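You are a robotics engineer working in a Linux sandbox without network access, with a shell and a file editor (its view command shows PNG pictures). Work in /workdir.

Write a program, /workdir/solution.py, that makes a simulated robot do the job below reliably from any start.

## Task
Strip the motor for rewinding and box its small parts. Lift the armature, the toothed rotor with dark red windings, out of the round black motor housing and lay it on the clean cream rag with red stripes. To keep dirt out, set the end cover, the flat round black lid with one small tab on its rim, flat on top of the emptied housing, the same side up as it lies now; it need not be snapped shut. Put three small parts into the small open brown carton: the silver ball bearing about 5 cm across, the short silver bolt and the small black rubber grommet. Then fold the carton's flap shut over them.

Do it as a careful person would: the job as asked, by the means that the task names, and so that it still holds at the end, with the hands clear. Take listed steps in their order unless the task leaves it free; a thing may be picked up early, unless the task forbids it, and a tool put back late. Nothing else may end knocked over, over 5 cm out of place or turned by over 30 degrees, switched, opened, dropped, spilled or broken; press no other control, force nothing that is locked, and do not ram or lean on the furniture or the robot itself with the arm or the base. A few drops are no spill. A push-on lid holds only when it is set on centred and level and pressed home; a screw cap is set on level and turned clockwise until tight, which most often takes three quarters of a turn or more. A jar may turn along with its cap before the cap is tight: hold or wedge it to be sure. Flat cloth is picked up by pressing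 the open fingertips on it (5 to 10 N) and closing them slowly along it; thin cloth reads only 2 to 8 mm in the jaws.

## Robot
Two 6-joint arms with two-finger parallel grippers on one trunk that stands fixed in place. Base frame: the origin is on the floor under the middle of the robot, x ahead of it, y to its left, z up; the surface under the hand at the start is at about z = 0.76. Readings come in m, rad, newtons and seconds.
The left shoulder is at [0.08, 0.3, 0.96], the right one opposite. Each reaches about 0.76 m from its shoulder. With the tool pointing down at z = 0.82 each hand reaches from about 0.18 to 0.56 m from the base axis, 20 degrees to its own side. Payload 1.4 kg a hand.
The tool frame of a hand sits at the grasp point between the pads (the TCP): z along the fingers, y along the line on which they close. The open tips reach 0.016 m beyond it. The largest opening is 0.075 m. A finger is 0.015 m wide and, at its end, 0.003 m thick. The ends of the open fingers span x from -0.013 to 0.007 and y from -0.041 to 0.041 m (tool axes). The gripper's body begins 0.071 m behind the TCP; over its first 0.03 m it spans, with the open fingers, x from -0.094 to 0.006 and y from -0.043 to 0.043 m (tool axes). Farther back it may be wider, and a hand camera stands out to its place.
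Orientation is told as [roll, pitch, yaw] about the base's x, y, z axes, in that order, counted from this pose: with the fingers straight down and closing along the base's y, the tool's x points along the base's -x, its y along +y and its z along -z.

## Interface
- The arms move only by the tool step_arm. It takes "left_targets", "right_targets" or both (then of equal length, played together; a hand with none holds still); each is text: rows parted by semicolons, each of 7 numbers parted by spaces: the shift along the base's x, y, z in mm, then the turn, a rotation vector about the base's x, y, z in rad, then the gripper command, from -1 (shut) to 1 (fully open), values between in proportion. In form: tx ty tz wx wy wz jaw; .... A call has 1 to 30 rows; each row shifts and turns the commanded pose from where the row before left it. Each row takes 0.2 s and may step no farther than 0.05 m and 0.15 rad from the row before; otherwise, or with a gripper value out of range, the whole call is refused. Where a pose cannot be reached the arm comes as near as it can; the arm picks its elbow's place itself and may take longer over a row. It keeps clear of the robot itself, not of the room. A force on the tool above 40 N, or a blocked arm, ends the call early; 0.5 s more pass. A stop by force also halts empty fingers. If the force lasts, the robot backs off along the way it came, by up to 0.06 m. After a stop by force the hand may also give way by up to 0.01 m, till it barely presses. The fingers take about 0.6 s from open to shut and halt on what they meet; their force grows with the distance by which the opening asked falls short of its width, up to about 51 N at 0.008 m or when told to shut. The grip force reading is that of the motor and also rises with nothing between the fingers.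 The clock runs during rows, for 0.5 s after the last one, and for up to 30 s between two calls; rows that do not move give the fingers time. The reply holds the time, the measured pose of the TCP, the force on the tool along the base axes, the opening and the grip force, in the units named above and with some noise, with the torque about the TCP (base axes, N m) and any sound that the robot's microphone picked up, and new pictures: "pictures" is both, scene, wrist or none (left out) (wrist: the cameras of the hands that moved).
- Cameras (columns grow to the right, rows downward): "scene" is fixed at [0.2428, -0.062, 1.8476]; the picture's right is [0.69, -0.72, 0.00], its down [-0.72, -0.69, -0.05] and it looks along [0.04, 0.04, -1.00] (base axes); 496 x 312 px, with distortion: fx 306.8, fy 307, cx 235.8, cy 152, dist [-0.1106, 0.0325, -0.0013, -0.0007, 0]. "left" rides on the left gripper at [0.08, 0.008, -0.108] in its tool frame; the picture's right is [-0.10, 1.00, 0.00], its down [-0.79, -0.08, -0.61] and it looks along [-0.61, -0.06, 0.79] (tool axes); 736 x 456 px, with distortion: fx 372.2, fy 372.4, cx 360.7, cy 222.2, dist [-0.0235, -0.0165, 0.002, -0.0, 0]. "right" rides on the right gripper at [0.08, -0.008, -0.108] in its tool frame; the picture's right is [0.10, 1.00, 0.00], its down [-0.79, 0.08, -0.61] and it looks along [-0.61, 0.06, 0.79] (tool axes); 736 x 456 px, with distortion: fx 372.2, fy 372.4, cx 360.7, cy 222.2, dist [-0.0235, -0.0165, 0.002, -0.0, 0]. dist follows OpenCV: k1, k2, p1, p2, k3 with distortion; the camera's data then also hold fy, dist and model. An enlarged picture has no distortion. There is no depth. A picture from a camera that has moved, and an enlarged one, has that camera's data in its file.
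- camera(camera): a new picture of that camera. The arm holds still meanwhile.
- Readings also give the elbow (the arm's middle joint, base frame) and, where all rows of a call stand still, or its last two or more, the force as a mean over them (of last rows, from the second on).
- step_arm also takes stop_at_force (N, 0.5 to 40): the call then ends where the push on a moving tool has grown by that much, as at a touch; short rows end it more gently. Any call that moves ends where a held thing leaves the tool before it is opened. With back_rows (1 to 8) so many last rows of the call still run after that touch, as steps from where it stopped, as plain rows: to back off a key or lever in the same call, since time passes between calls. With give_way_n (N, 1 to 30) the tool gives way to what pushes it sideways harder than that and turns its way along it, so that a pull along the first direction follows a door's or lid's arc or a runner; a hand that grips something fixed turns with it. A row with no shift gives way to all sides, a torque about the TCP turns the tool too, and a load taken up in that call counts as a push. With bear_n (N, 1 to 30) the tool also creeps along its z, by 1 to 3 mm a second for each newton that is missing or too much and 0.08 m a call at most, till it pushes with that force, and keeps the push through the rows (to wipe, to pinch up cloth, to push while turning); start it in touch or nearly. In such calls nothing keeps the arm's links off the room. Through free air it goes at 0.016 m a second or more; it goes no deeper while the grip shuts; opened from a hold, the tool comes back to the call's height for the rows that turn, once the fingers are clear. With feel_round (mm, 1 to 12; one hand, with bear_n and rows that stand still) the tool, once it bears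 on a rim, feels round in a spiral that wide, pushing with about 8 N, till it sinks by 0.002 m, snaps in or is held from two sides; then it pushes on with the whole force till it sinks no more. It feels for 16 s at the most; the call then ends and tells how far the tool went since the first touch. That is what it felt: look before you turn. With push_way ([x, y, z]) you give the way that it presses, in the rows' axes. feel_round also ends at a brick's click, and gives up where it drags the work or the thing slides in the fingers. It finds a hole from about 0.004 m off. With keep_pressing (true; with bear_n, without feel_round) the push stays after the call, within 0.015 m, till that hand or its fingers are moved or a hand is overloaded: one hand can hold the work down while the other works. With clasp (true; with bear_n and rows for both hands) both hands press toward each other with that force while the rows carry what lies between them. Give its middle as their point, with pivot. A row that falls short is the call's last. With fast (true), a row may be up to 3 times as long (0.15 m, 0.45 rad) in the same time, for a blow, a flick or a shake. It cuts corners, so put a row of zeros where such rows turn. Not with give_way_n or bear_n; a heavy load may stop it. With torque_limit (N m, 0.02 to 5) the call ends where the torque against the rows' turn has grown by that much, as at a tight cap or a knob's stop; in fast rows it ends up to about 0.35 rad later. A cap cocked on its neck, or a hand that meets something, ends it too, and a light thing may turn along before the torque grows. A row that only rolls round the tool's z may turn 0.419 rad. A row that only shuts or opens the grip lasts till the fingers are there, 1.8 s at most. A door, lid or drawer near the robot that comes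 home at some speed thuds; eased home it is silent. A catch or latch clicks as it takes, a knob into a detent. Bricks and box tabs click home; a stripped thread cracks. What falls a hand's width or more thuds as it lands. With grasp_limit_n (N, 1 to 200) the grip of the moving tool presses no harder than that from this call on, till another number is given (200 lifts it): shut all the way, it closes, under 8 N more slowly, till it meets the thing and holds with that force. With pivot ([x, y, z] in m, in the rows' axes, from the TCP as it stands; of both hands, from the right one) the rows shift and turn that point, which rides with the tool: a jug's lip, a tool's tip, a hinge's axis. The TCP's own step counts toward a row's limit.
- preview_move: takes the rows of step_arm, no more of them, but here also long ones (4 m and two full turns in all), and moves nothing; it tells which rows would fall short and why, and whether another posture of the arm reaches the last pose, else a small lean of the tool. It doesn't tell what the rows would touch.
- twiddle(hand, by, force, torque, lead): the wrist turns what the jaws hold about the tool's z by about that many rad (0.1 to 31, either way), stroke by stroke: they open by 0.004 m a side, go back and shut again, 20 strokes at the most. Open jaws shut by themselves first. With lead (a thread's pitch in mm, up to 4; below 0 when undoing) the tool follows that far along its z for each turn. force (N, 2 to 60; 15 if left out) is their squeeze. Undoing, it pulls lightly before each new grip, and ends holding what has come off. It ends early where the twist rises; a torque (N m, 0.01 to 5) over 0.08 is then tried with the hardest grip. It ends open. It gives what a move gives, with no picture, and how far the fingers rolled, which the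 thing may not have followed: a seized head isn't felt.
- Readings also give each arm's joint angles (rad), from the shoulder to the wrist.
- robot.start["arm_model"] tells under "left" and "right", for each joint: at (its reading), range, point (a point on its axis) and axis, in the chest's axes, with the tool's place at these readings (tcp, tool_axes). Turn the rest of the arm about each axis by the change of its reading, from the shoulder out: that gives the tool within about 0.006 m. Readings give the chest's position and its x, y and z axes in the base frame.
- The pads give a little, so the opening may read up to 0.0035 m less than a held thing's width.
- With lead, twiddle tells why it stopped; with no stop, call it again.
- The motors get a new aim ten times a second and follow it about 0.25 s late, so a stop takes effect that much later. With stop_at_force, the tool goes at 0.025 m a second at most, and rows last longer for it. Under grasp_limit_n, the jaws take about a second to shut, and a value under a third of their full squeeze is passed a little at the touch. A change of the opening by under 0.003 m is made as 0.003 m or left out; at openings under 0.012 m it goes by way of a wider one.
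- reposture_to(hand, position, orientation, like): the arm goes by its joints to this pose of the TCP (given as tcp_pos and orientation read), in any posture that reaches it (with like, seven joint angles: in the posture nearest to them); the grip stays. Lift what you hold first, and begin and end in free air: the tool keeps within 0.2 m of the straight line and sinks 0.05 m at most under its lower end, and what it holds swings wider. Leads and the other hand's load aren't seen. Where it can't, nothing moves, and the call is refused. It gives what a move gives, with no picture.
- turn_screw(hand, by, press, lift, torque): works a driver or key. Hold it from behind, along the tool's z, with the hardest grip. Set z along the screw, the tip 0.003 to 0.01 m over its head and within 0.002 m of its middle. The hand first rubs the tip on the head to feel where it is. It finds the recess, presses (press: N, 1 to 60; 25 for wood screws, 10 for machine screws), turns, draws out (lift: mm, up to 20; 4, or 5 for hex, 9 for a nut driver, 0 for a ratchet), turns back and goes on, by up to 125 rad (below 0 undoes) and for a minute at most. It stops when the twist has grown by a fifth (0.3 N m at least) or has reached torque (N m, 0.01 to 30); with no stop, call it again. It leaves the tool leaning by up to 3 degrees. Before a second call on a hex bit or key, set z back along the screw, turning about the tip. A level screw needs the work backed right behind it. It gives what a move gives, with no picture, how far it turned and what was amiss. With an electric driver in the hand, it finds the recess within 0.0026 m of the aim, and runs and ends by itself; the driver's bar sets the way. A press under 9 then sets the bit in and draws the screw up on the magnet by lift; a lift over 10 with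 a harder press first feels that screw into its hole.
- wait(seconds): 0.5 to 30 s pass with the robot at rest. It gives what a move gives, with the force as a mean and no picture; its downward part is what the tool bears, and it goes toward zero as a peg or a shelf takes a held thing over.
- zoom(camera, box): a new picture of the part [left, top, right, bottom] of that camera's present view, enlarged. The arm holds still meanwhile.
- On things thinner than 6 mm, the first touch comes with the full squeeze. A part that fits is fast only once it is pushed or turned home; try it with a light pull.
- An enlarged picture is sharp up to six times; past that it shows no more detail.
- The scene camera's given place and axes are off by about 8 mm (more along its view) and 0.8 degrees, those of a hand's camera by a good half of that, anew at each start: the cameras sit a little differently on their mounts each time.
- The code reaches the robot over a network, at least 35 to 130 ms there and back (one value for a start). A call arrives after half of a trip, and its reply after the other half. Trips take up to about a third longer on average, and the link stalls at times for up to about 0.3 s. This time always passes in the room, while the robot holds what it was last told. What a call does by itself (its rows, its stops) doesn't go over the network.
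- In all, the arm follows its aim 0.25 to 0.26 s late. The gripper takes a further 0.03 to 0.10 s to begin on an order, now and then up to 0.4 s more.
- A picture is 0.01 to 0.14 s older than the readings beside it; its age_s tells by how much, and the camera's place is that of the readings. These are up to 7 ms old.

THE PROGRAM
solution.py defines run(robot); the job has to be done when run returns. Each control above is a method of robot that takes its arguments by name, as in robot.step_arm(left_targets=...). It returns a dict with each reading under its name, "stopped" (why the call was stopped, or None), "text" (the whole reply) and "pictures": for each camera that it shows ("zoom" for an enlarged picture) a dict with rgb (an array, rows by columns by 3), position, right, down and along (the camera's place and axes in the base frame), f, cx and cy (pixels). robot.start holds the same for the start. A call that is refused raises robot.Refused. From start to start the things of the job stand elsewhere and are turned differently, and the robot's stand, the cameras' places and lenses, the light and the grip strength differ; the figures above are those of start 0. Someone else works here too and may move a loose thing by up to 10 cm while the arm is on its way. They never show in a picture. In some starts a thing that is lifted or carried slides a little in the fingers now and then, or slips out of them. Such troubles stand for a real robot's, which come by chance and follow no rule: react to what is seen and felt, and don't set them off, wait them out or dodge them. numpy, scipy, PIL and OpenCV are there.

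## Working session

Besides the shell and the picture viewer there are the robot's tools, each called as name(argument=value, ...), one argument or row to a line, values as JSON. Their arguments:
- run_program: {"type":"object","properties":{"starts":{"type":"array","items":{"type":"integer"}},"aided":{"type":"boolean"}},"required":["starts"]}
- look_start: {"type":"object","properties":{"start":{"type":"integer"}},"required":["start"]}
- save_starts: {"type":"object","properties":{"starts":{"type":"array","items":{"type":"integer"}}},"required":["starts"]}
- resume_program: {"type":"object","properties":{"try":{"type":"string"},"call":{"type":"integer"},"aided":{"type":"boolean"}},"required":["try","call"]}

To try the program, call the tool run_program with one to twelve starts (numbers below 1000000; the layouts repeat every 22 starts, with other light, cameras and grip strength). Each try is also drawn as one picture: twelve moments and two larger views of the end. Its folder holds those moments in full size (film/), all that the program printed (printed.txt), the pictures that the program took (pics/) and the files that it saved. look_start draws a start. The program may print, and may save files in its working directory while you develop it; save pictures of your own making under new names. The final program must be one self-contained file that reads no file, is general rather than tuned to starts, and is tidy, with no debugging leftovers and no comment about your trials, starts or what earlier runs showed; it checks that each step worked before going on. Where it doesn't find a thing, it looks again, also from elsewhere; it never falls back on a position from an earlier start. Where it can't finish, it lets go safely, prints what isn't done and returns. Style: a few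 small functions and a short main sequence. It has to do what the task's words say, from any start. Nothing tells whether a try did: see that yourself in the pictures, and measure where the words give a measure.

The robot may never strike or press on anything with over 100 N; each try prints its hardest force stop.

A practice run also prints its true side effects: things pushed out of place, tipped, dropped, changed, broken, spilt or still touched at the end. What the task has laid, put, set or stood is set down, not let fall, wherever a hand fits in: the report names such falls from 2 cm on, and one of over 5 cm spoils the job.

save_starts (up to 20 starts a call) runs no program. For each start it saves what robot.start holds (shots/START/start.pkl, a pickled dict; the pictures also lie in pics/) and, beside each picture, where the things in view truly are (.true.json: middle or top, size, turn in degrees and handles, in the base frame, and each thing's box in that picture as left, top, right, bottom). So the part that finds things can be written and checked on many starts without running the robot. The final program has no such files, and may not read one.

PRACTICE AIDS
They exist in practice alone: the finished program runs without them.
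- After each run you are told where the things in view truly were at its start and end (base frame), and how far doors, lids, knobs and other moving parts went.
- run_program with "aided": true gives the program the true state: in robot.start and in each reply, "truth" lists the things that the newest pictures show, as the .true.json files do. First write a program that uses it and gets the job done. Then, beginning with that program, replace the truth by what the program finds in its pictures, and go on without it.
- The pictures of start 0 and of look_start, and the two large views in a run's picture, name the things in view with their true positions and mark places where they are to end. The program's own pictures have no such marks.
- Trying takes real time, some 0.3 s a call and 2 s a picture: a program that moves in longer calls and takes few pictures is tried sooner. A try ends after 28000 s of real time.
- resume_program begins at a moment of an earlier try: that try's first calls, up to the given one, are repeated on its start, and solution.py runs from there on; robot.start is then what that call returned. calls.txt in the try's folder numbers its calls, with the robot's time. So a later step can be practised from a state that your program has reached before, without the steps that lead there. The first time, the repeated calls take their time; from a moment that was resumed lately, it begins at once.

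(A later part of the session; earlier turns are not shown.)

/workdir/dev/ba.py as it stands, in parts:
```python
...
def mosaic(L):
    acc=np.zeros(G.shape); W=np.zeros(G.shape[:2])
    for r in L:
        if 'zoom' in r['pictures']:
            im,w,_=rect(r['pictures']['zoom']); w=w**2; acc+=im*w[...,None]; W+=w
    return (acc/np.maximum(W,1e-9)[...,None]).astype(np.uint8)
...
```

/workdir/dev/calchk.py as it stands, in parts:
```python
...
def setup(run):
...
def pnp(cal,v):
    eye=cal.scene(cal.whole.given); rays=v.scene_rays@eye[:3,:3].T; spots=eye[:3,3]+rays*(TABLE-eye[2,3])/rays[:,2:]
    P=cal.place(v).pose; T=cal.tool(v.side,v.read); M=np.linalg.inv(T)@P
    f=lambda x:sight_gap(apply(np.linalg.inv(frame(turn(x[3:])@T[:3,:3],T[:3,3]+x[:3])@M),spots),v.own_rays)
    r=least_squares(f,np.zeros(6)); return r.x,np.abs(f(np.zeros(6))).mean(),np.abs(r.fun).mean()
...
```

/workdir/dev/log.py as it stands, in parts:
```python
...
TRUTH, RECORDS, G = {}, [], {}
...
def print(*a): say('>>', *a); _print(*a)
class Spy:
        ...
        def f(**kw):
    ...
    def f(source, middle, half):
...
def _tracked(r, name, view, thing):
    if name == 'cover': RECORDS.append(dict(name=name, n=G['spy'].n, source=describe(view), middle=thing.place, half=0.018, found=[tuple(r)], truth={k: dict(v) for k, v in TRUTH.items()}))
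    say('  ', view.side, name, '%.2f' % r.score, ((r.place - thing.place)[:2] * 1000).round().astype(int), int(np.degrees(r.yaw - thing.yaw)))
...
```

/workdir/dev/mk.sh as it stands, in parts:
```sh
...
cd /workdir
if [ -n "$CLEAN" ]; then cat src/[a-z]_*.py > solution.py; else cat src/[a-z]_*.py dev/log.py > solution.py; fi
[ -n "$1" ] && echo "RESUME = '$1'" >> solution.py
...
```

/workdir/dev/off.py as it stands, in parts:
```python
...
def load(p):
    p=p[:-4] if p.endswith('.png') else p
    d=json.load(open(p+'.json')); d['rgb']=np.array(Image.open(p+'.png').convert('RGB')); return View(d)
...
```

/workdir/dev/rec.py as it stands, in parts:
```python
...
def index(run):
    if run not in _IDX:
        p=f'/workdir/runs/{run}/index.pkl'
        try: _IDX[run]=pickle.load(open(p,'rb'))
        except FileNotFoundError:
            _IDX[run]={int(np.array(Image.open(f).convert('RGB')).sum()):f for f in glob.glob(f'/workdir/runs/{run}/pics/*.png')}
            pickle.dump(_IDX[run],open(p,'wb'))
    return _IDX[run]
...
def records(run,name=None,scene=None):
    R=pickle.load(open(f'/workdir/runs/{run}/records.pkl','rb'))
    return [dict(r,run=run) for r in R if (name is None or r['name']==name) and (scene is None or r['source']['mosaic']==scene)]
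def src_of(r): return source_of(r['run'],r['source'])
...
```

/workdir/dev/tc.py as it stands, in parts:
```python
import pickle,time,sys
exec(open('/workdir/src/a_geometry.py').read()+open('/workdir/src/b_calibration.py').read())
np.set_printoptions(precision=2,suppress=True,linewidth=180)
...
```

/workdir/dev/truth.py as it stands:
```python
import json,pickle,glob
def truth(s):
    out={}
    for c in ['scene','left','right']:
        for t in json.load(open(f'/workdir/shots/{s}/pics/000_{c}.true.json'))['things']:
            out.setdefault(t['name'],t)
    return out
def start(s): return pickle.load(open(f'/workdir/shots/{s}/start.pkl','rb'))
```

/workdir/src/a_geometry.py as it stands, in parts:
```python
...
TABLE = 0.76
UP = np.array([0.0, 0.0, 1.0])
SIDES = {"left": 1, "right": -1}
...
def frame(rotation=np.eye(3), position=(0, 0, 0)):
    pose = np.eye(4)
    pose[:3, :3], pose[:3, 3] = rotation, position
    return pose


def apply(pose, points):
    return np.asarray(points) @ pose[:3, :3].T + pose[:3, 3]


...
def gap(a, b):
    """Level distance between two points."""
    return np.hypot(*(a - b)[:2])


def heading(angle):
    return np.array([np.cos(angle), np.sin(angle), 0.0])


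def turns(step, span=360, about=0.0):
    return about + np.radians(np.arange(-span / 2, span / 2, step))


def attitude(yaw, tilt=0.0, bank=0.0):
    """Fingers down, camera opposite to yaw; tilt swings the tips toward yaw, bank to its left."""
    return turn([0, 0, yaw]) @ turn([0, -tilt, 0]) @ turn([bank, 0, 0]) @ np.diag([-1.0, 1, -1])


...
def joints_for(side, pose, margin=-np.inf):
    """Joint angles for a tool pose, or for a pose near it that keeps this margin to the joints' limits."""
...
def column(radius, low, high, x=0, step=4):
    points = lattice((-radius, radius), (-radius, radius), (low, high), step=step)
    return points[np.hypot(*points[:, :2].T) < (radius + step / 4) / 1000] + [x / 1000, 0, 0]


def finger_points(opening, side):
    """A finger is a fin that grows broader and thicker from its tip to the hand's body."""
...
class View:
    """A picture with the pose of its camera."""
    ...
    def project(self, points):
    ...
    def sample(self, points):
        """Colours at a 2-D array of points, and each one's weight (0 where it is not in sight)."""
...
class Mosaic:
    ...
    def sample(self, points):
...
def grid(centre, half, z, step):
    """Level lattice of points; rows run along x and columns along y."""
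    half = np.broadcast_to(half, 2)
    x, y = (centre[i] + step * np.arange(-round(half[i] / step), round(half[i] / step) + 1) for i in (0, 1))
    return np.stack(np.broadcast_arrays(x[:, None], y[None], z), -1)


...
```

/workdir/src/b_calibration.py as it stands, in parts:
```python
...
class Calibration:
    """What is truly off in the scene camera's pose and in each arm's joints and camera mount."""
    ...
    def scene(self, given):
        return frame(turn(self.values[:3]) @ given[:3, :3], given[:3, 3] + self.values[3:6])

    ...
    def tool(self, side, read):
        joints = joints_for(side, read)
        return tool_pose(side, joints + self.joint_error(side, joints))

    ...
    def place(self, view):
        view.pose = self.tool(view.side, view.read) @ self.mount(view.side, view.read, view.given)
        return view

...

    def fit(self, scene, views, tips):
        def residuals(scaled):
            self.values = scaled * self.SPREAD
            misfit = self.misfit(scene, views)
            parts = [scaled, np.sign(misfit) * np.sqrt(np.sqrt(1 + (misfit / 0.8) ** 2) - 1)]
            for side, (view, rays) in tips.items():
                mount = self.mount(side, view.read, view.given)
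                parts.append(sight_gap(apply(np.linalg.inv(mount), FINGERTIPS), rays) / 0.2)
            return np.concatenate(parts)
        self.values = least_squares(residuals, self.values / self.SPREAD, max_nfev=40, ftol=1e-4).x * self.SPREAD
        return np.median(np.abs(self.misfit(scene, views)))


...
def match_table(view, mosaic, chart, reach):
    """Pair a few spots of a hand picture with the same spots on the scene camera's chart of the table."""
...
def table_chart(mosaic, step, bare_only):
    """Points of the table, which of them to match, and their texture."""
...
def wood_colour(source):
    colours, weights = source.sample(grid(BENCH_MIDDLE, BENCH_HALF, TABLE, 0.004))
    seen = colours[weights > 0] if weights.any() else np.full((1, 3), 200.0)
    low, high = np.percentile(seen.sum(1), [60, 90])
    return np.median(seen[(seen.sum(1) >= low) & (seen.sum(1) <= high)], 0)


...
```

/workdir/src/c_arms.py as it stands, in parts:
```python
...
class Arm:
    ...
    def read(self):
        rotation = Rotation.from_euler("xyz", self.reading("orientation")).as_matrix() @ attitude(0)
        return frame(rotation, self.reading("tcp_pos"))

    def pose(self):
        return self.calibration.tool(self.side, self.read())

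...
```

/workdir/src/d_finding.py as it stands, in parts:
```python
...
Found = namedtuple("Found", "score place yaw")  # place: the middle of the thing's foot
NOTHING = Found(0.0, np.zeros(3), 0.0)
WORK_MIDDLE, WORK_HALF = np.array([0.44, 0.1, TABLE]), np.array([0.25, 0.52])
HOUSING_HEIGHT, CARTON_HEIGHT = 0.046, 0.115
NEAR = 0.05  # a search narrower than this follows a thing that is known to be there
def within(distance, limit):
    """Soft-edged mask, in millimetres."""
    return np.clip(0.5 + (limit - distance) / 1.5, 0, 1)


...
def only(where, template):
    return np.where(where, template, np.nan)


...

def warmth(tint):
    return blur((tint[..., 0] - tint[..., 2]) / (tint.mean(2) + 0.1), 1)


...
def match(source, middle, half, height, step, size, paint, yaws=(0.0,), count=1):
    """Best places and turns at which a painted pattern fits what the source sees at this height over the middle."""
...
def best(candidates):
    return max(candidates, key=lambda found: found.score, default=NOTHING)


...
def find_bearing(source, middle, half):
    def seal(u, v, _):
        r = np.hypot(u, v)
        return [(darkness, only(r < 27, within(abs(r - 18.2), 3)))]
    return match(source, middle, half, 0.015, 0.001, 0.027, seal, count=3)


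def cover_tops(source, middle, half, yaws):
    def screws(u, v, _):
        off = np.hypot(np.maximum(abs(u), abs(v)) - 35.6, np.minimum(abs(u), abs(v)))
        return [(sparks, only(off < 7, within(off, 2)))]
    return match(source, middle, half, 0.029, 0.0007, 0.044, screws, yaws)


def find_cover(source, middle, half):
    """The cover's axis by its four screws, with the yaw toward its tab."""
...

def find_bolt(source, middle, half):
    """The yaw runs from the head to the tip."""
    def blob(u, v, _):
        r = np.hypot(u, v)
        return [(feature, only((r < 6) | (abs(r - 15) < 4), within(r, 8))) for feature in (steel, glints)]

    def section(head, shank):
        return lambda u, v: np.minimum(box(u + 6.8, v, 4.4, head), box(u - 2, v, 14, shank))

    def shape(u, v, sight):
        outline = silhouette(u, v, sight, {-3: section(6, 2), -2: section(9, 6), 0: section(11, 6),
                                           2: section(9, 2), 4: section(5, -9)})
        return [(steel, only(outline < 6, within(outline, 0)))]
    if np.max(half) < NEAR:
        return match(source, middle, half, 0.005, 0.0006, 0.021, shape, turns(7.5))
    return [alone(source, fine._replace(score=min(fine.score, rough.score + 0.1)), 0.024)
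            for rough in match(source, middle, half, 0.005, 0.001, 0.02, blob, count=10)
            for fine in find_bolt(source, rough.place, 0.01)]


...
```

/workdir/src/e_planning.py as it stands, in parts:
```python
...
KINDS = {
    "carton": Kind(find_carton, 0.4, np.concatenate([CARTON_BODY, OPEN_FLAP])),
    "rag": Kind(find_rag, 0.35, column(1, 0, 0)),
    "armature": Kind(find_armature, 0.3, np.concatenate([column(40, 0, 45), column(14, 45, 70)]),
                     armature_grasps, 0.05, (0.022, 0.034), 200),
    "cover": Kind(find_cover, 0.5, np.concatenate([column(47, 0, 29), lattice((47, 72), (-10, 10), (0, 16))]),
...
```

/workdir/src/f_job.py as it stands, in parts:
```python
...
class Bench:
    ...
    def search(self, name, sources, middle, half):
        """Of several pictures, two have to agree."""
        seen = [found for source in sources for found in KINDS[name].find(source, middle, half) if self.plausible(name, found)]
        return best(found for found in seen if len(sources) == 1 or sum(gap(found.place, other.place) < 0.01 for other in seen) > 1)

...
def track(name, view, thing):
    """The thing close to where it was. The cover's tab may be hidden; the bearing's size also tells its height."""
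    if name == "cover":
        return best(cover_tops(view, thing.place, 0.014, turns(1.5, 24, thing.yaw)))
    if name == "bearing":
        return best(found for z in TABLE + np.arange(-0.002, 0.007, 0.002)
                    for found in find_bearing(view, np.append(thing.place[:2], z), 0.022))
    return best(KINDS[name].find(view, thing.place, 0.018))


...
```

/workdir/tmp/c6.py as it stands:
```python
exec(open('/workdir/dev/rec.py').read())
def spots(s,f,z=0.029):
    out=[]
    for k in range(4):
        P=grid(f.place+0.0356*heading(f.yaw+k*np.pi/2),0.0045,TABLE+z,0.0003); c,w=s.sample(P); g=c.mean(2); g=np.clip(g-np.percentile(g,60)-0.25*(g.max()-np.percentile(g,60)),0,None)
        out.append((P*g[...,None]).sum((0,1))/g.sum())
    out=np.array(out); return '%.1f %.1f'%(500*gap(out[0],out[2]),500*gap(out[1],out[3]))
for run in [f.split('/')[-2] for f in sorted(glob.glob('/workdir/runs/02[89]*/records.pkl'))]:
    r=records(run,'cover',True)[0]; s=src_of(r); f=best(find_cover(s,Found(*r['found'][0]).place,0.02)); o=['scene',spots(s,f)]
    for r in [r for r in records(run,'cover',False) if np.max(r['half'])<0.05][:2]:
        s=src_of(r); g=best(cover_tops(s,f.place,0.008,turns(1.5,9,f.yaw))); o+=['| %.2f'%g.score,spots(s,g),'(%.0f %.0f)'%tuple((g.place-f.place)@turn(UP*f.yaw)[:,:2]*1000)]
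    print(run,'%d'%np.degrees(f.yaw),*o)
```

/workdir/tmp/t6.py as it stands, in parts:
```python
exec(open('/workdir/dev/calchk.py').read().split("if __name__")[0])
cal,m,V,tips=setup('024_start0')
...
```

```bash
cd /workdir; cat > tmp/s1.py <<'EOF'
exec(open('/workdir/tmp/c6.py').read().split('for run in')[0])
for run in [f.split('/')[-2] for f in sorted(glob.glob('/workdir/runs/02[89]*/records.pkl'))]:
    st=pickle.load(open(f'/workdir/runs/{run}/ck_%d.pkl'%(run[:3]=='029'),'rb')); T=truth(int(run[9:])); th={k:Found(*v) for k,v in st['things'].items()}
    A=[th[k].place[:2] for k in ('armature','bearing','grommet','carton')]; B=[T[k]['centre'][:2] for k in ('motor armature','old bearing','rubber grommet','small open carton')]
    A.append(th['cover'].place[:2]); B.append((np.array(T['motor end cover']['centre'])-0.0115*heading(np.radians(T['motor end cover']['yaw']+90)))[:2])
    A=np.array(A)@[1,1j]; B=np.array(B)@[1,1j]; a=A-A.mean(); b=B-B.mean(); k=(a*b.conj()).sum()/(abs(b)**2).sum()
    r=records(run,'cover',True)[0]; s=src_of(r); f=best(find_cover(s,Found(*r['found'][0]).place,0.02)); R=np.mean([float(x) for x in spots(s,f).split()])
    print(run,'scale %.4f rot %.2f'%(abs(k),np.degrees(np.angle(k))),'shift',np.round((A.mean()-B.mean())*1000,1),'res %.1f'%(1000*abs(a-k*b).max()),'R %.2f -> %.2f'%(R,R/abs(k)),'cam dz %.1f'%(1000*st['cal']['values'][5]))
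EOF
python3 tmp/s1.py; cat dev/calchk.py
```

```text
028_start0 scale 1.0041 rot -1.07 shift (-12.7-6j) res 1.1 R 36.15 -> 36.00 cam dz 17.0
028_start1 scale 1.0028 rot -0.32 shift (-7.3-2.4j) res 1.6 R 35.80 -> 35.70 cam dz 22.0
028_start2 scale 0.9874 rot -2.21 shift (-6.2-15.2j) res 1.4 R 35.35 -> 35.80 cam dz -3.9
028_start3 scale 1.0068 rot 0.04 shift (-11.1-4.3j) res 1.9 R 35.85 -> 35.61 cam dz 21.4
028_start4 scale 1.0073 rot -0.89 shift (-3.4-4.1j) res 1.3 R 36.00 -> 35.74 cam dz 17.7
028_start5 scale 1.0069 rot 1.19 shift (2.2+5.1j) res 1.4 R 36.00 -> 35.75 cam dz -3.5
029_start1 scale 1.0026 rot -0.33 shift (-7.5-2.2j) res 1.6 R 35.80 -> 35.71 cam dz 21.4
029_start10 scale 1.0018 rot -0.52 shift (-4.9-1.5j) res 1.3 R 35.85 -> 35.79 cam dz -4.9
029_start12 scale 1.0032 rot -0.82 shift (-3.5-4.5j) res 1.3 R 35.80 -> 35.69 cam dz 16.9
029_start14 scale 1.0059 rot -0.23 shift (-13.7-3.7j) res 1.1 R 35.90 -> 35.69 cam dz 8.9
029_start15 scale 0.9988 rot -0.18 shift (-13.1-2j) res 1.3 R 35.70 -> 35.74 cam dz -13.1
029_start16 scale 1.0017 rot 3.18 shift (-2+9.8j) res 1.4 R 35.85 -> 35.79 cam dz 1.7
029_start2 scale 0.9879 rot -2.17 shift (-5.8-15.2j) res 1.4 R 35.35 -> 35.78 cam dz -1.6
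029_start6 scale 0.9946 rot -0.91 shift (-13.8-8j) res 1.3 R 35.75 -> 35.94 cam dz -5.0
029_start7 scale 0.9929 rot -1.64 shift (-7.4-8.6j) res 1.2 R 35.50 -> 35.76 cam dz 1.5
029_start9 scale 0.9945 rot 1.26 shift (-13.3+6.1j) res 1.8 R 35.50 -> 35.70 cam dz 2.7
exec(open('/workdir/dev/rec.py').read())
from truth import start
def setup(run):
    s=int(run.split('start')[1]); st=start(s)
    ck=pickle.load(open(f'/workdir/runs/{run}/ck_0.pkl','rb'))
    cal=Calibration(st['pictures']['scene']); cal.values=ck['cal']['values']; cal.wood=ck['cal']['wood']
    nominal={}
    for side in SIDES:
        read=frame(Rotation.from_euler("xyz",st[side+'_orientation']).as_matrix()@attitude(0),st[side+'_tcp_pos'])
        nominal[side]=np.linalg.inv(read)@View(st['pictures'][side]).given
    m=src_of(records(run,scene=True)[0]); V=[]
    for f in sorted(glob.glob(f'/workdir/runs/{run}/pics/*_left.png')+glob.glob(f'/workdir/runs/{run}/pics/*_right.png'))[2:]:
        v=load(f); v.side=f.split('_')[-1][:-4]; v.read=v.given@np.linalg.inv(nominal[v.side]); v.name=f.split('/')[-1][:-4]; cal.place(v); V.append(v)
    tips={}
    for side in SIDES:
        own=[v for v in V if v.side==side]; n=9
        bright,outline=hand_outline(own[:n]); tips[side]=own[0],fingertip_rays(own[0],bright)
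        for v in own[:n]: v.free=1-cv2.dilate(outline.astype(np.uint8),np.ones((5,5))); v.cal=True
        for v in own[n:]: v.cal=False; v.free=1-cv2.dilate((v.rgb.mean(2)<60).astype(np.uint8),np.ones((7,7)))
    return cal,m,V,tips
def pnp(cal,v):
    eye=cal.scene(cal.whole.given); rays=v.scene_rays@eye[:3,:3].T; spots=eye[:3,3]+rays*(TABLE-eye[2,3])/rays[:,2:]
    P=cal.place(v).pose; T=cal.tool(v.side,v.read); M=np.linalg.inv(T)@P
    f=lambda x:sight_gap(apply(np.linalg.inv(frame(turn(x[3:])@T[:3,:3],T[:3,3]+x[:3])@M),spots),v.own_rays)
    r=least_squares(f,np.zeros(6)); return r.x,np.abs(f(np.zeros(6))).mean(),np.abs(r.fun).mean()
if __name__=='__main__':
  for run in sys.argv[1:]:
    cal,m,V,tips=setup(run); chart=table_chart(m,0.001,True)
    ok=[v for v in V if match_table(v,m,chart,0.012)]
    print(run,len(V),len(ok),[v.name for v in V if v not in ok])
    A=[pnp(cal,v) for v in ok]; print(cal.values[6:].reshape(6,6)*1000)
    print('refit',cal.fit(cal.whole.given,ok,tips)); print(cal.values[6:].reshape(6,6)*1000)
    for v,a in zip(ok,A):
        b=pnp(cal,v); print(v.name,int(v.cal),joints_for(v.side,v.read),'d',(a[0][:3]*1000).round(1),np.degrees(a[0][3:]).round(1),'%.1f %.1f'%a[1:],'| refit',(b[0][:3]*1000).round(1),'%.1f'%b[1])
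```

```bash
cd /workdir; python3 - <<'EOF'
def sub(p,*pairs):
    s=open(p).read()
    for a,b in pairs:
        assert s.count(a)==1,(p,a,s.count(a)); s=s.replace(a,b)
    open(p,'w').write(s)
open('dev/sub.py','w').write('''def sub(p,*pairs):
    s=open(p).read()
    for a,b in pairs:
        assert s.count(a)==1,(p,a,s.count(a)); s=s.replace(a,b)
    open(p,'w').write(s)
''')
sub('src/b_calibration.py',
('def fit(self, scene, views, tips):','def fit(self, scene, views, tips, height=None):'),
('''            for side, (view, rays) in tips.items():''','''            if height:
                parts.append([(self.scene(scene)[2, 3] - height) / 0.002])
            for side, (view, rays) in tips.items():'''))
sub('src/d_finding.py',
('HOUSING_HEIGHT, CARTON_HEIGHT = 0.046, 0.115','HOUSING_HEIGHT, COVER_HEIGHT, CARTON_HEIGHT, SCREW_CIRCLE = 0.046, 0.029, 0.115, 0.03575'),
('- 35.6, np.minimum','- 1000 * SCREW_CIRCLE, np.minimum'),
('half, 0.029, 0.0007','half, COVER_HEIGHT, 0.0007'),
('''def find_bolt(''','''def eye_height(mosaic):
    """How high the scene camera truly is, by the size at which it sees the cover's circle of screws."""
    cover, top, screws = best(find_cover(mosaic, WORK_MIDDLE, WORK_HALF)), TABLE + COVER_HEIGHT, []
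    if cover.score < 0.5:
        return None
    for angle in turns(90, about=cover.yaw):
        points = grid(cover.place + SCREW_CIRCLE * heading(angle), 0.0045, top, 0.0003)
        light = mosaic.sample(points)[0].mean(2).ravel()
        weights = (light - 0.75 * np.percentile(light, 60) - 0.25 * light.max()).clip(0)
        screws.append(np.average(points.reshape(-1, 3), 0, weights))
    size = (gap(*screws[::2]) + gap(*screws[1::2])) / (4 * SCREW_CIRCLE)
    return top + (mosaic.pose[2, 3] - top) / size


def find_bolt('''))
EOF
cat > tmp/k1.py <<'EOF'
exec(open('/workdir/dev/calchk.py').read().split("if __name__")[0].replace("ck_0.pkl'","ck_%d.pkl'%(run>'029')"))
for run in sys.argv[1:]:
    cal,m,V,tips=setup(run); chart=table_chart(m,0.001,True)
    V=[v for v in V if v.cal]+[v for v in V if not v.cal and v.pose[2,3]<0.98][:16]
    ok=[v for v in V if match_table(v,m,chart,0.012)]; late=[v for v in ok if not v.cal]
    A=[pnp(cal,v) for v in late]; h=eye_height(m); z0=m.pose[2,3]
    mis=cal.fit(cal.whole.given,[v for v in ok if v.cal],tips); A=[pnp(cal,v) for v in late]; z1=cal.scene(cal.whole.given)[2,3]
    mis2=cal.fit(cal.whole.given,[v for v in ok if v.cal],tips,h)
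    print(run,len(V),len(ok),'z %.4f %.4f -> %.4f (%.4f)'%(z0,z1,cal.scene(cal.whole.given)[2,3],h),'mis %.2f %.2f'%(mis,mis2))
    print('    z before',' '.join('%s%.1f'%(v.side[0],a[0][2]*1000) for v,a in zip(late,A)))
    print('    z after ',' '.join('%s%.1f'%(v.side[0],pnp(cal,v)[0][2]*1000) for v in late))
    print('    elbow   ',' '.join('%.2f'%joints_for(v.side,v.read)[2] for v in late))
EOF
(python3 tmp/k1.py 029_start2 029_start9 029_start7 029_start6 > tmp/o1 &  python3 tmp/k1.py 028_start0 028_start3 028_start5 029_start14 > tmp/o2; wait); cat tmp/o1 tmp/o2
```

```text
029_start2 25 25 z 1.8182 1.8185 -> 1.8257 (1.8300) mis 1.23 1.17
    z before l-2.9 l-6.6 l-6.0 l-6.8 l-6.5 l-7.4 l-6.5
    z after  l-2.4 l-6.8 l-6.4 l-7.1 l-6.9 l-7.8 l-6.9
    elbow    1.34 1.37 1.31 1.37 1.31 1.37 1.33
029_start9 22 22 z 1.7965 1.7944 -> 1.7992 (1.8037) mis 0.74 0.79
    z before l0.8 l0.5 l0.9 l1.4
    z after  l1.0 l0.6 l1.1 l1.5
    elbow    1.38 1.63 1.63 1.63
029_start7 31 31 z 1.8036 1.8045 -> 1.8074 (1.8097) mis 0.75 0.72
    z before l0.6 l1.4 l1.5 l-2.1 l-0.6 r-2.5 r-2.2 r-1.3 r-5.3 r-5.1 r-4.7 r-4.0 r-4.4
    z after  l0.7 l1.3 l1.3 l-2.4 l-0.8 r-2.7 r-2.4 r-1.6 r-5.2 r-5.2 r-5.0 r-4.2 r-4.6
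    elbow    1.60 1.53 1.45 2.42 2.41 1.07 1.05 0.98 1.35 1.25 1.26 1.15 1.13
029_start6 34 34 z 1.8343 1.8343 -> 1.8342 (1.8339) mis 0.64 0.64
    z before l1.4 l1.0 l0.6 r-0.1 r-0.1 l-0.3 l0.3 r-0.8 r-0.4 r-1.4 r-1.0 r1.8 r-1.4 r-0.6 r0.1 r-0.5
    z after  l1.4 l1.0 l0.6 r-0.1 r-0.1 l-0.3 l0.3 r-0.8 r-0.4 r-1.4 r-1.0 r1.8 r-1.4 r-0.6 r0.1 r-0.5
    elbow    1.35 1.87 1.83 1.32 1.19 1.97 2.15 1.47 1.42 1.45 1.41 1.39 1.38 1.37 1.27 1.30
028_start0 28 28 z 1.8646 1.8646 -> 1.8598 (1.8531) mis 0.59 0.61
    z before l-0.9 l-1.5 l-1.8 r-1.1 r-4.2 r-3.0 r-4.0 r-3.4 r-5.9 r-4.3
    z after  l-1.0 l-1.4 l-1.4 r-0.5 r-3.4 r-2.6 r-3.4 r-2.9 r-5.2 r-4.3
    elbow    1.66 1.54 1.46 1.12 1.08 1.12 1.03 1.10 0.89 1.38
028_start3 30 30 z 1.8179 1.8186 -> 1.8168 (1.8153) mis 0.63 0.61
    z before l0.1 l-1.3 l-0.9 l-0.8 l-1.1 r-5.8 r-6.3 r-5.9 r-1.5 r-4.1 r-2.0 r-2.5
    z after  l0.0 l-1.3 l-0.9 l-0.8 l-1.1 r-5.6 r-6.2 r-5.8 r-1.5 r-4.2 r-2.1 r-2.6
    elbow    1.48 1.61 1.52 1.46 1.35 1.29 1.02 1.02 1.68 1.67 1.99 2.09
028_start5 30 30 z 1.8473 1.8427 -> 1.8413 (1.8399) mis 0.86 0.86
    z before l-0.2 l-1.4 l-1.9 r-10.7 r-9.3 l0.2 l-0.1 r-4.5 r-4.5 r-4.6 r-4.8 r-4.2
    z after  l-0.1 l-1.4 l-1.8 r-10.7 r-9.3 l0.1 l-0.2 r-4.6 r-4.6 r-4.6 r-4.8 r-4.4
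    elbow    1.39 1.27 1.31 1.30 1.01 2.11 2.19 0.91 0.80 0.75 0.75 1.49
029_start14 32 32 z 1.8296 1.8292 -> 1.8269 (1.8239) mis 0.49 0.48
    z before l0.1 l-0.6 l-0.8 r-4.2 r-3.1 r-4.4 r-3.4 r-4.3 r-2.7 r-3.4 r-3.8 r-3.8 r-1.0 r-1.1
    z after  l0.0 l-0.7 l-0.7 r-3.8 r-2.7 r-4.0 r-3.1 r-4.0 r-2.4 r-3.2 r-3.7 r-3.7 r-0.9 r-0.9
    elbow    1.64 1.55 1.58 0.79 1.11 0.92 1.24 1.09 1.20 1.68 1.79 1.77 1.63 1.53
```

```bash
cd /workdir; python3 - <<'EOF'
exec(open('dev/sub.py').read())
sub('src/b_calibration.py',
('def fit(self, scene, views, tips, height=None):','def fit(self, scene, views, tips):'),
('''            if height:
                parts.append([(self.scene(scene)[2, 3] - height) / 0.002])
''',''))
s=open('src/d_finding.py').read()
s=s[:s.index('def eye_height')]+s[s.index('def find_bolt('):]
open('src/d_finding.py','w').write(s)
sub('src/d_finding.py',
('HOUSING_HEIGHT, COVER_HEIGHT, CARTON_HEIGHT, SCREW_CIRCLE = 0.046, 0.029, 0.115, 0.03575','HOUSING_HEIGHT, CARTON_HEIGHT = 0.046, 0.115'),
('- 1000 * SCREW_CIRCLE, np.minimum','- radius, np.minimum'),
('def cover_tops(source, middle, half, yaws):','def cover_tops(source, middle, half, yaws, radius=35.7):'),
('half, COVER_HEIGHT, 0.0007','half, 0.0285, 0.0007'))
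sub('dev/log.py',("    if name == 'cover': RECORDS.append(dict(name=name,","    RECORDS.append(dict(name='t_' + name, thing=tuple(thing),"))
EOF
cat > tmp/v2.py <<'EOF'
exec(open('/workdir/dev/rec.py').read())
import re
def pic(run,n):
    # picture index from the count of pictures before call n
    return None
for run in ['029_start12','029_start14','029_start6','029_start7','029_start1']:
    fs=sorted(glob.glob(f'/workdir/runs/{run}/pics/*_right.png'))[10:]
    print(run,[f.split('/')[-1][:3] for f in fs][:14])
EOF
python3 tmp/v2.py; grep -n "right bearing\|right carton\|right grommet" runs/029_start{12,14,6,7,1}/log.txt | cut -c6-90 | head -50
```

```text
029_start12 ['239', '242', '266', '269', '292', '334', '336', '338', '340', '342', '344', '347', '349', '351']
029_start14 ['210', '212', '214', '216', '218', '221', '223', '225', '227', '270', '274', '298', '301', '324']
029_start6 ['201', '204', '276', '279', '305', '308', '318', '355', '358', '367', '408', '411', '413', '415']
029_start7 ['237', '260', '264', '274', '314', '317', '326', '363', '366', '389', '392', '395', '405']
029_start1 ['203', '206', '215', '251', '254', '264', '301', '304', '315', '353', '356', '365']
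029_start12/log.txt:44:[214  279]    right bearing 0.57 [1 0] 0
029_start12/log.txt:45:[217  282]    right bearing 0.31 [0 1] 0
029_start12/log.txt:49:[239  303]    right bearing 0.56 [0 0] 0
029_start12/log.txt:50:[242  307]    right bearing 0.34 [0 1] 0
029_start12/log.txt:54:[264  329]    right bearing 0.48 [1 0] 0
029_start14/log.txt:43:[240  420]    right bearing 0.65 [3 0] 0
029_start14/log.txt:44:[243  424]    right bearing 0.34 [-6  1] 0
029_start14/log.txt:51:[266  454]    right bearing 0.59 [ 2 -1] 0
029_start14/log.txt:52:[269  458]    right bearing 0.40 [-3  1] 0
029_start14/log.txt:59:[291  488]    right bearing 0.66 [0 0] 0
029_start14/log.txt:60:[294  492]    right bearing 0.64 [ 0 -1] 0
029_start14/log.txt:64:[303  505]    right carton 0.52 [ 5 -7] 359
029_start14/log.txt:80:[354  571]    right carton 0.49 [-8  3] 179
029_start14/log.txt:90:[391  621]    right grommet 0.85 [ 1 -1] 0
029_start14/log.txt:91:[394  624]    right grommet 0.86 [0 1] 0
029_start14/log.txt:95:[403  638]    right carton 0.59 [-1  0] 0
029_start6/log.txt:34:[179  230]    right bearing 0.87 [-3  3] 0
029_start6/log.txt:36:[182  233]    right bearing 0.29 [ 4 20] 0
029_start6/log.txt:55:[251  306]    right bearing 0.74 [0 2] 0
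029_start6/log.txt:56:[254  309]    right bearing 0.48 [-3  2] 0
029_start6/log.txt:61:[279  332]    right bearing 0.82 [-1  2] 0
029_start6/log.txt:62:[282  335]    right bearing 0.72 [-2  2] 0
029_start6/log.txt:66:[291  347]    right carton 0.58 [ 0 13] 184
029_start6/log.txt:77:[327  387]    right bearing 0.85 [0 1] 0
029_start6/log.txt:78:[330  391]    right bearing 0.83 [-2  2] 0
029_start6/log.txt:83:[339  406]    right carton 0.53 [-1  0] 2
029_start6/log.txt:107:[433  513]    right carton 0.00 [-404  131] 95
029_start6/log.txt:136:[531  634]    right carton 0.00 [-404  131] 95
029_start6/log.txt:152:[584  700]    right carton 0.52 [-1 -1] 1
029_start6/log.txt:160:[622  747]    right grommet 0.89 [-1  3] 0
029_start6/log.txt:161:[625  750]    right grommet 0.87 [0 0] 0
029_start6/log.txt:165:[637  768]    right carton 0.55 [-2  1] 0
029_start7/log.txt:44:[212  288]    right bearing 0.49 [2 1] 0
029_start7/log.txt:48:[234  312]    right bearing 0.50 [2 1] 0
029_start7/log.txt:49:[237  316]    right bearing 0.54 [0 1] 0
029_start7/log.txt:53:[247  328]    right carton 0.60 [ 0 -8] 1
029_start7/log.txt:65:[297  391]    right carton 0.51 [  2 -10] 0
029_start7/log.txt:73:[332  434]    right grommet 0.71 [-1  2] 0
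029_start7/log.txt:74:[335  438]    right grommet 0.57 [2 1] 0
029_start7/log.txt:80:[357  468]    right grommet 0.75 [-5  3] 0
029_start7/log.txt:81:[360  471]    right grommet 0.73 [ 5 -1] 0
029_start7/log.txt:82:[362  473]    right grommet 0.66 [ 1 -1] 0
029_start7/log.txt:86:[372  487]    right carton 0.51 [-9  5] -181
029_start1/log.txt:34:[176  247]    right bearing 0.85 [-2  0] 0
029_start1/log.txt:35:[179  250]    right bearing 0.89 [2 2] 0
029_start1/log.txt:40:[188  263]    right carton 0.00 [-316  105] -101
029_start1/log.txt:50:[222  308]    right bearing 0.75 [-1  0] 0
029_start1/log.txt:51:[225  312]    right bearing 0.70 [ 1 -1] 0
029_start1/log.txt:55:[234  326]    right carton 0.53 [0 5] -1
029_start1/log.txt:66:[282  390]    right carton 0.47 [0 0] 1
```

```bash
cd /workdir; python3 dev/mont.py 3 460 runs/029_start12/pics/{239,242,292}_right.png runs/029_start14/pics/{274,301}_right.png runs/029_start6/pics/279_right.png runs/029_start7/pics/{237,366}_right.png runs/029_start1/pics/215_right.png runs/029_start6/pics/{318,367}_right.png runs/029_start1/pics/315_right.png; cat dev/mont.py
```

```text
import sys,numpy as np
from PIL import Image, ImageDraw
def mont(fs,cols=2,w=736,out='/workdir/tmp/a.png'):
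    h=int(w*456/736); ims=[]
    for f in fs:
        im=(Image.open(f).convert('RGB') if isinstance(f,str) else Image.fromarray(f)).resize((w,h),Image.LANCZOS)
        if isinstance(f,str): ImageDraw.Draw(im).text((4,4),f.split('/')[-1],fill=(255,255,0))
        ims.append(np.array(im))
    while len(ims)%cols: ims.append(ims[0]*0)
    Image.fromarray(np.vstack([np.hstack(ims[i:i+cols]) for i in range(0,len(ims),cols)])).save(out)
if __name__=='__main__':
    mont(sys.argv[3:],int(sys.argv[1]),int(sys.argv[2]))
```

View /workdir/tmp/a.png

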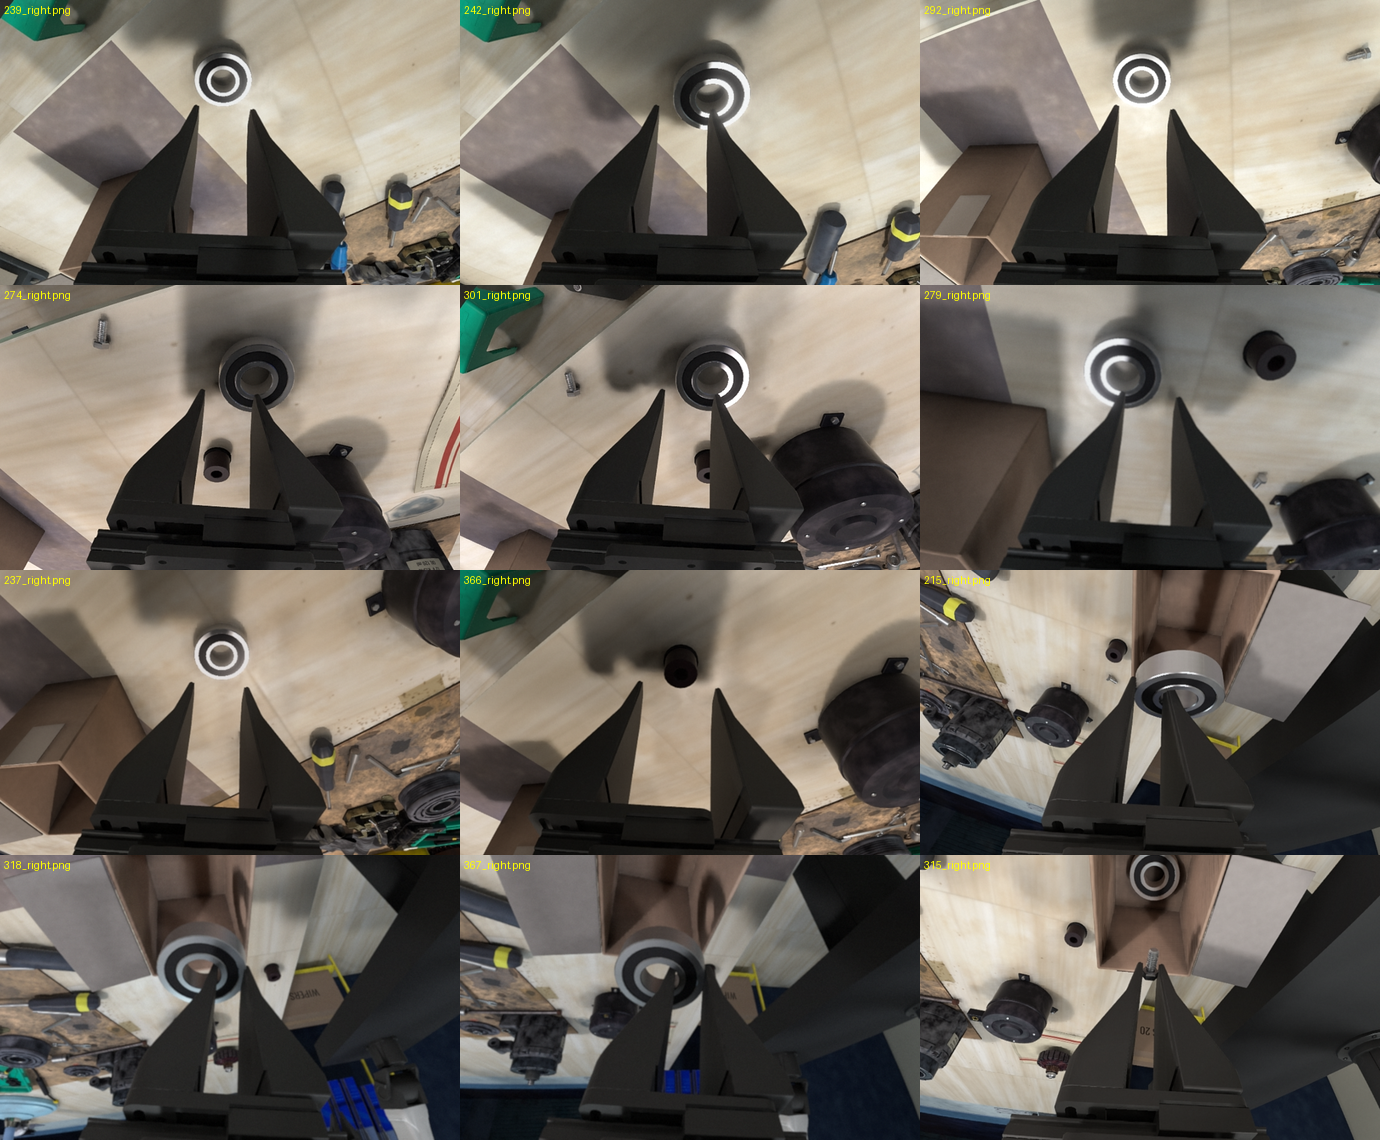

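```bash
cd /workdir; cat > dev/late.py <<'EOF'
# wrist looks of a run, matched with the track lines of its log
exec(open('/workdir/dev/rec.py').read())
from truth import start
import re
def looks(run):
    s=int(run.split('start')[1]); st=start(s)
    cks=[pickle.load(open(f,'rb')) for f in sorted(glob.glob(f'/workdir/runs/{run}/ck_*.pkl'))]; cks=[c for c in cks if c['things']]
    cal=Calibration(st['pictures']['scene']); cal.values=cks[0]['cal']['values']
    nominal={}
    for side in SIDES:
        read=frame(Rotation.from_euler("xyz",st[side+'_orientation']).as_matrix()@attitude(0),st[side+'_tcp_pos'])
        nominal[side]=np.linalg.inv(read)@View(st['pictures'][side]).given
    fs=sorted(glob.glob(f'/workdir/runs/{run}/pics/*_left.png')+glob.glob(f'/workdir/runs/{run}/pics/*_right.png'))[20:]
    out=[]; held=None; skip=0
    for l in open(f'/workdir/runs/{run}/log.txt'):
        m=re.search(r'locate \w+ (9|18) ',l)
        if m: fs=fs[9:]
        m=re.search(r'PICK (\w+)',l)
        if m: held=m[1]
        m=re.match(r'\[\s*(\d+).*?\]\s+(left|right) (\w+) (-?\d\.\d\d) \[',l)
        if not m: continue
        f=fs.pop(0); v=load(f); v.side=m[2]; assert v.side in f,(f,l)
        v.read=v.given@np.linalg.inv(nominal[v.side]); cal.place(v); v.file=f; v.name=m[3]; v.score=float(m[4]); v.n=int(m[1]); v.held=held
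        T=cal.tool(v.side,v.read); v.tool=T
        op=KINDS[v.name].opening or dict(bearing=0.017,bolt=0.009,grommet=0.022)[held]
        hiding=[apply(T,finger_points(op,sd)) for sd in (-1,1)]
        if v.name=='carton': hiding.append(apply(T,column(dict(bearing=40,bolt=12,grommet=16)[held],0,22)))
        for p in hiding: cv2.fillConvexPoly(v.free,cv2.convexHull(v.project(p).astype(np.int32)),0)
        v.free=cv2.erode(v.free,np.ones((9,9))); v.wood=wood_colour(v)
        v.things={k:Found(*x) for k,x in [c for c in cks if c['n']<=v.n][-1]['things'].items()}
        out.append(v)
    return out
RUNS=[f.split('/')[-2] for f in sorted(glob.glob('/workdir/runs/02[89]*/records.pkl'))]
def cached():
    try: D=pickle.load(open('/workdir/tmp/looks.pkl','rb'))
    except FileNotFoundError:
        D=[]
        for run in RUNS:
            for v in looks(run): v.run=run; v.things={k:tuple(x) for k,x in v.things.items()}; D.append(v.__dict__)
        pickle.dump(D,open('/workdir/tmp/looks.pkl','wb'))
    V=[]
    for d in D:
        v=View.__new__(View); v.__dict__.update(d); v.things={k:Found(*x) for k,x in v.things.items()}; V.append(v)
    return V
def aimed(v,z):
    ray=v.tool[:3,2]; p=v.tool[:3,3]+ray*(TABLE+z-v.tool[2,3])/ray[2]; return np.append(p[:2],TABLE)
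EOF
cat > tmp/b2.py <<'EOF'
exec(open('/workdir/dev/late.py').read())
def mk(k,cap):
    def grooves(tint):
        light=np.log(tint.mean(2)+0.05).astype(np.float32)
        return np.clip((cv2.morphologyEx(light,cv2.MORPH_CLOSE,cv2.getStructuringElement(cv2.MORPH_ELLIPSE,(k,k)))-light)/cap,0,1)
    return grooves
def fb(source,middle,half,feat,lo=0,hi=27):
    def seal(u,v,_):
        r=np.hypot(u,v); return [(feat,only((r>lo)&(r<hi),within(abs(r-18.2),3)))]
    return match(source,middle,half,0.015,0.001,0.027,seal,count=2)
cfg=[(darkness,0,27),(mk(11,0.35),0,27),(mk(11,0.35),11,26),(mk(9,0.25),11,26),(mk(11,0.6),11,26)]
rows=[]
for v in cached():
    if v.name!='bearing': continue
    o=[];f2=[]
    for c in cfg:
        F=[fb(v,aimed(v,0.015)+UP*h,0.05,*c) for h in (0,0.004)]; F=max(F,key=lambda F:best(F).score); F=sorted(F,key=lambda f:-f.score)+[NOTHING]*2
        o.append(F[0].score); f2.append(F[1].score)
    rows.append(o+f2)
    if min(o)<0.6: print(v.run,v.n,v.score,np.round(o,2),np.round(f2,2))
rows=np.array(rows); print(len(rows),np.sort(rows,0)[[1,2,5,len(rows)//2,-1]].round(2))
EOF
python3 tmp/b2.py
```

```text
028_start4 200 0.53 [0.54 0.69 0.69 0.67 0.81] [0.21 0.22 0.17 0.17 0.18]
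029_start12 214 0.57 [0.55 0.77 0.86 0.85 0.89] [0.21 0.2  0.18 0.19 0.18]
029_start12 217 0.31 [0.29 0.72 0.78 0.77 0.85] [0.23 0.21 0.18 0.18 0.19]
029_start12 239 0.56 [0.54 0.76 0.84 0.82 0.88] [0.2  0.2  0.19 0.18 0.18]
029_start12 242 0.34 [0.33 0.66 0.69 0.71 0.82] [0.18 0.   0.   0.   0.  ]
029_start12 264 0.48 [0.47 0.78 0.87 0.86 0.9 ] [0.2  0.2  0.16 0.16 0.16]
029_start14 243 0.34 [0.34 0.69 0.69 0.68 0.81] [0.17 0.24 0.19 0.19 0.18]
029_start14 266 0.59 [0.59 0.74 0.85 0.83 0.89] [0.18 0.21 0.18 0.18 0.18]
029_start14 269 0.4 [0.4  0.69 0.68 0.65 0.79] [0.2  0.21 0.18 0.18 0.18]
029_start6 182 0.29 [0.5  0.54 0.54 0.51 0.58] [0.23 0.38 0.34 0.36 0.25]
029_start6 254 0.48 [0.48 0.78 0.79 0.76 0.87] [0.18 0.21 0.21 0.2  0.19]
029_start7 212 0.49 [0.49 0.78 0.84 0.83 0.89] [0.19 0.2  0.16 0.17 0.16]
029_start7 234 0.5 [0.5  0.77 0.83 0.83 0.88] [0.2  0.19 0.15 0.16 0.15]
029_start7 237 0.54 [0.53 0.74 0.74 0.72 0.83] [0.17 0.22 0.19 0.17 0.19]
52 [[0.33 0.65 0.66 0.64 0.77 0.14 0.   0.   0.15 0.  ]
 [0.34 0.66 0.66 0.65 0.78 0.16 0.   0.   0.15 0.  ]
 [0.48 0.69 0.69 0.67 0.81 0.16 0.19 0.   0.16 0.15]
 [0.67 0.77 0.83 0.82 0.87 0.19 0.21 0.18 0.19 0.18]
 [0.88 0.86 0.88 0.88 0.91 0.24 0.38 0.39 0.4  0.35]]
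```

```bash
cd /workdir; python3 - <<'EOF'
exec(open('dev/sub.py').read())
sub('src/d_finding.py',
('''def warmth(tint):''','''def grooves(tint):
    """Narrow strips that are darker than what lies on both sides."""
    light = np.log(tint.mean(2) + 0.05).astype(np.float32)
    ground = cv2.morphologyEx(light, cv2.MORPH_CLOSE, cv2.getStructuringElement(cv2.MORPH_ELLIPSE, (11, 11)))
    return np.clip((ground - light) / 0.6, 0, 1)


def warmth(tint):'''),
('[(darkness, only(r < 27, within(abs(r - 18.2), 3)))]','[(grooves, only((r > 11) & (r < 26), within(abs(r - 18.2), 3)))]'))
sub('src/f_job.py',
('''        return best(cover_tops(view, thing.place, 0.014, turns(1.5, 24, thing.yaw)))''',
'''        return best(found for radius in (33.8, 34.8, 35.8)
                    for found in cover_tops(view, thing.place, 0.014, turns(1.5, 24, thing.yaw), radius))'''))
EOF
cat > tmp/t1.py <<'EOF'
exec(open('/workdir/dev/late.py').read())
from collections import defaultdict
T=defaultdict(list);F=defaultdict(list)
rng=np.random.default_rng(0)
for v in cached():
    if v.name not in sys.argv[1:]: continue
    th=v.things[v.name]
    if gap(th.place,aimed(v,0.01))>(0.11 if v.name=='cover' else 0.06): th=th._replace(place=aimed(v,0.01)); th=best(KINDS[v.name].find(v,th.place,0.045))
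    if v.name=='bolt' and v.score<0.4: continue
    g=track(v.name,v,th); T[v.name].append((round(g.score,2),v.run[2:3]+'_'+v.run[9:],v.n))
    if g.score>0.3:
      for d in (0.03,0.06):
        h=track(v.name,v,g._replace(place=g.place+d*heading(rng.uniform(0,7)))); F[v.name].append(round(h.score,2))
for n in T: print(n,len(T[n]),sorted(T[n])[:7],'false',sorted(F[n])[::-1][:8])
EOF
(python3 tmp/t1.py cover armature > tmp/o1 & python3 tmp/t1.py bearing grommet bolt > tmp/o2; wait); cat tmp/o1 tmp/o2
cat > tmp/t2.py <<'EOF'
exec(open('/workdir/dev/late.py').read())
for run in RUNS:
    R=records(run,'bearing',True); o=[]
    for r in [R[0],R[-1]]:
        F=sorted(find_bearing(src_of(r),WORK_MIDDLE,WORK_HALF),key=lambda f:-f.score); o.append(' '.join('%.2f(%d,%d)'%(f.score,*f.place[:2]*1000) for f in F[:2]))
    print(run,' | '.join(o))
EOF
python3 tmp/t2.py
```

```text
armature 32 [(0.46, '8_4', 71), (0.49, '8_4', 68), (0.5, '8_0', 69), (0.52, '8_1', 74), (0.52, '8_5', 69), (0.53, '9_1', 89), (0.53, '9_14', 83)] false [0.19, 0.19, 0.18, 0.16, 0.14, 0.12, 0.12, 0.12]
cover 45 [(0.65, '9_1', 129), (0.66, '8_1', 115), (0.67, '8_4', 112), (0.68, '8_4', 114), (0.69, '8_3', 111), (0.69, '9_10', 131), (0.7, '8_1', 117)] false [0.58, 0.57, 0.53, 0.53, 0.52, 0.52, 0.49, 0.48]
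bearing 52 [(0.04, '9_6', 211), (0.27, '9_6', 182), (0.79, '9_1', 225), (0.79, '9_10', 172), (0.8, '9_14', 269), (0.81, '8_4', 200), (0.81, '9_12', 242)] false [0.9, 0.83, 0.33, 0.32, 0.28, 0.26, 0.23, 0.23]
bolt 44 [(0.14, '8_0', 208), (0.67, '8_3', 236), (0.68, '9_6', 382), (0.68, '9_6', 384), (0.69, '9_14', 345), (0.69, '9_6', 379), (0.69, '9_7', 285)] false [0.74, 0.68, 0.6, 0.59, 0.53, 0.51, 0.48, 0.46]
grommet 27 [(0.56, '9_7', 335), (0.66, '9_7', 362), (0.71, '9_7', 332), (0.73, '8_3', 282), (0.73, '8_4', 342), (0.73, '9_7', 360), (0.75, '8_5', 293)] false [0.89, 0.88, 0.86, 0.86, 0.82, 0.75, 0.63, 0.59]
028_start0 0.89(312,230) 0.52(449,42) | 0.59(429,241) 0.31(654,387)
028_start1 0.88(314,183) 0.47(509,-1) | 0.88(314,183) 0.47(502,-2)
028_start2 0.87(336,271) 0.42(457,0) | 0.87(336,271) 0.41(457,0)
028_start3 0.87(274,222) 0.42(454,-3) | 0.56(445,189) 0.51(344,-262)
028_start4 0.86(395,281) 0.54(555,45) | 0.59(512,239) 0.56(373,-141)
028_start5 0.87(306,242) 0.51(458,61) | 0.60(495,255) 0.50(327,-141)
029_start1 0.88(313,183) 0.46(508,-1) | 0.57(495,193) 0.23(597,240)
029_start10 0.88(306,163) 0.47(509,49) | 0.55(497,246) 0.28(243,27)
029_start12 0.88(253,278) 0.48(420,51) | 0.85(296,-35) 0.58(450,245)
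029_start14 0.87(271,139) 0.53(379,2) | 0.60(424,200) 0.39(371,-236)
029_start15 0.88(293,232) 0.51(447,51) | 0.55(425,258) 0.28(566,73)
029_start16 0.87(314,242) 0.53(395,76) | 0.59(429,275) 0.56(326,-122)
029_start2 0.87(336,271) 0.42(457,0) | 0.88(336,271) 0.42(457,0)
029_start6 0.85(359,199) 0.48(424,54) | 0.59(483,221) 0.54(406,-130)
029_start7 0.90(256,291) 0.49(452,42) | 0.55(437,248) 0.31(681,317)
029_start9 0.87(282,204) 0.47(500,60) | 0.87(282,204) 0.46(500,60)
```

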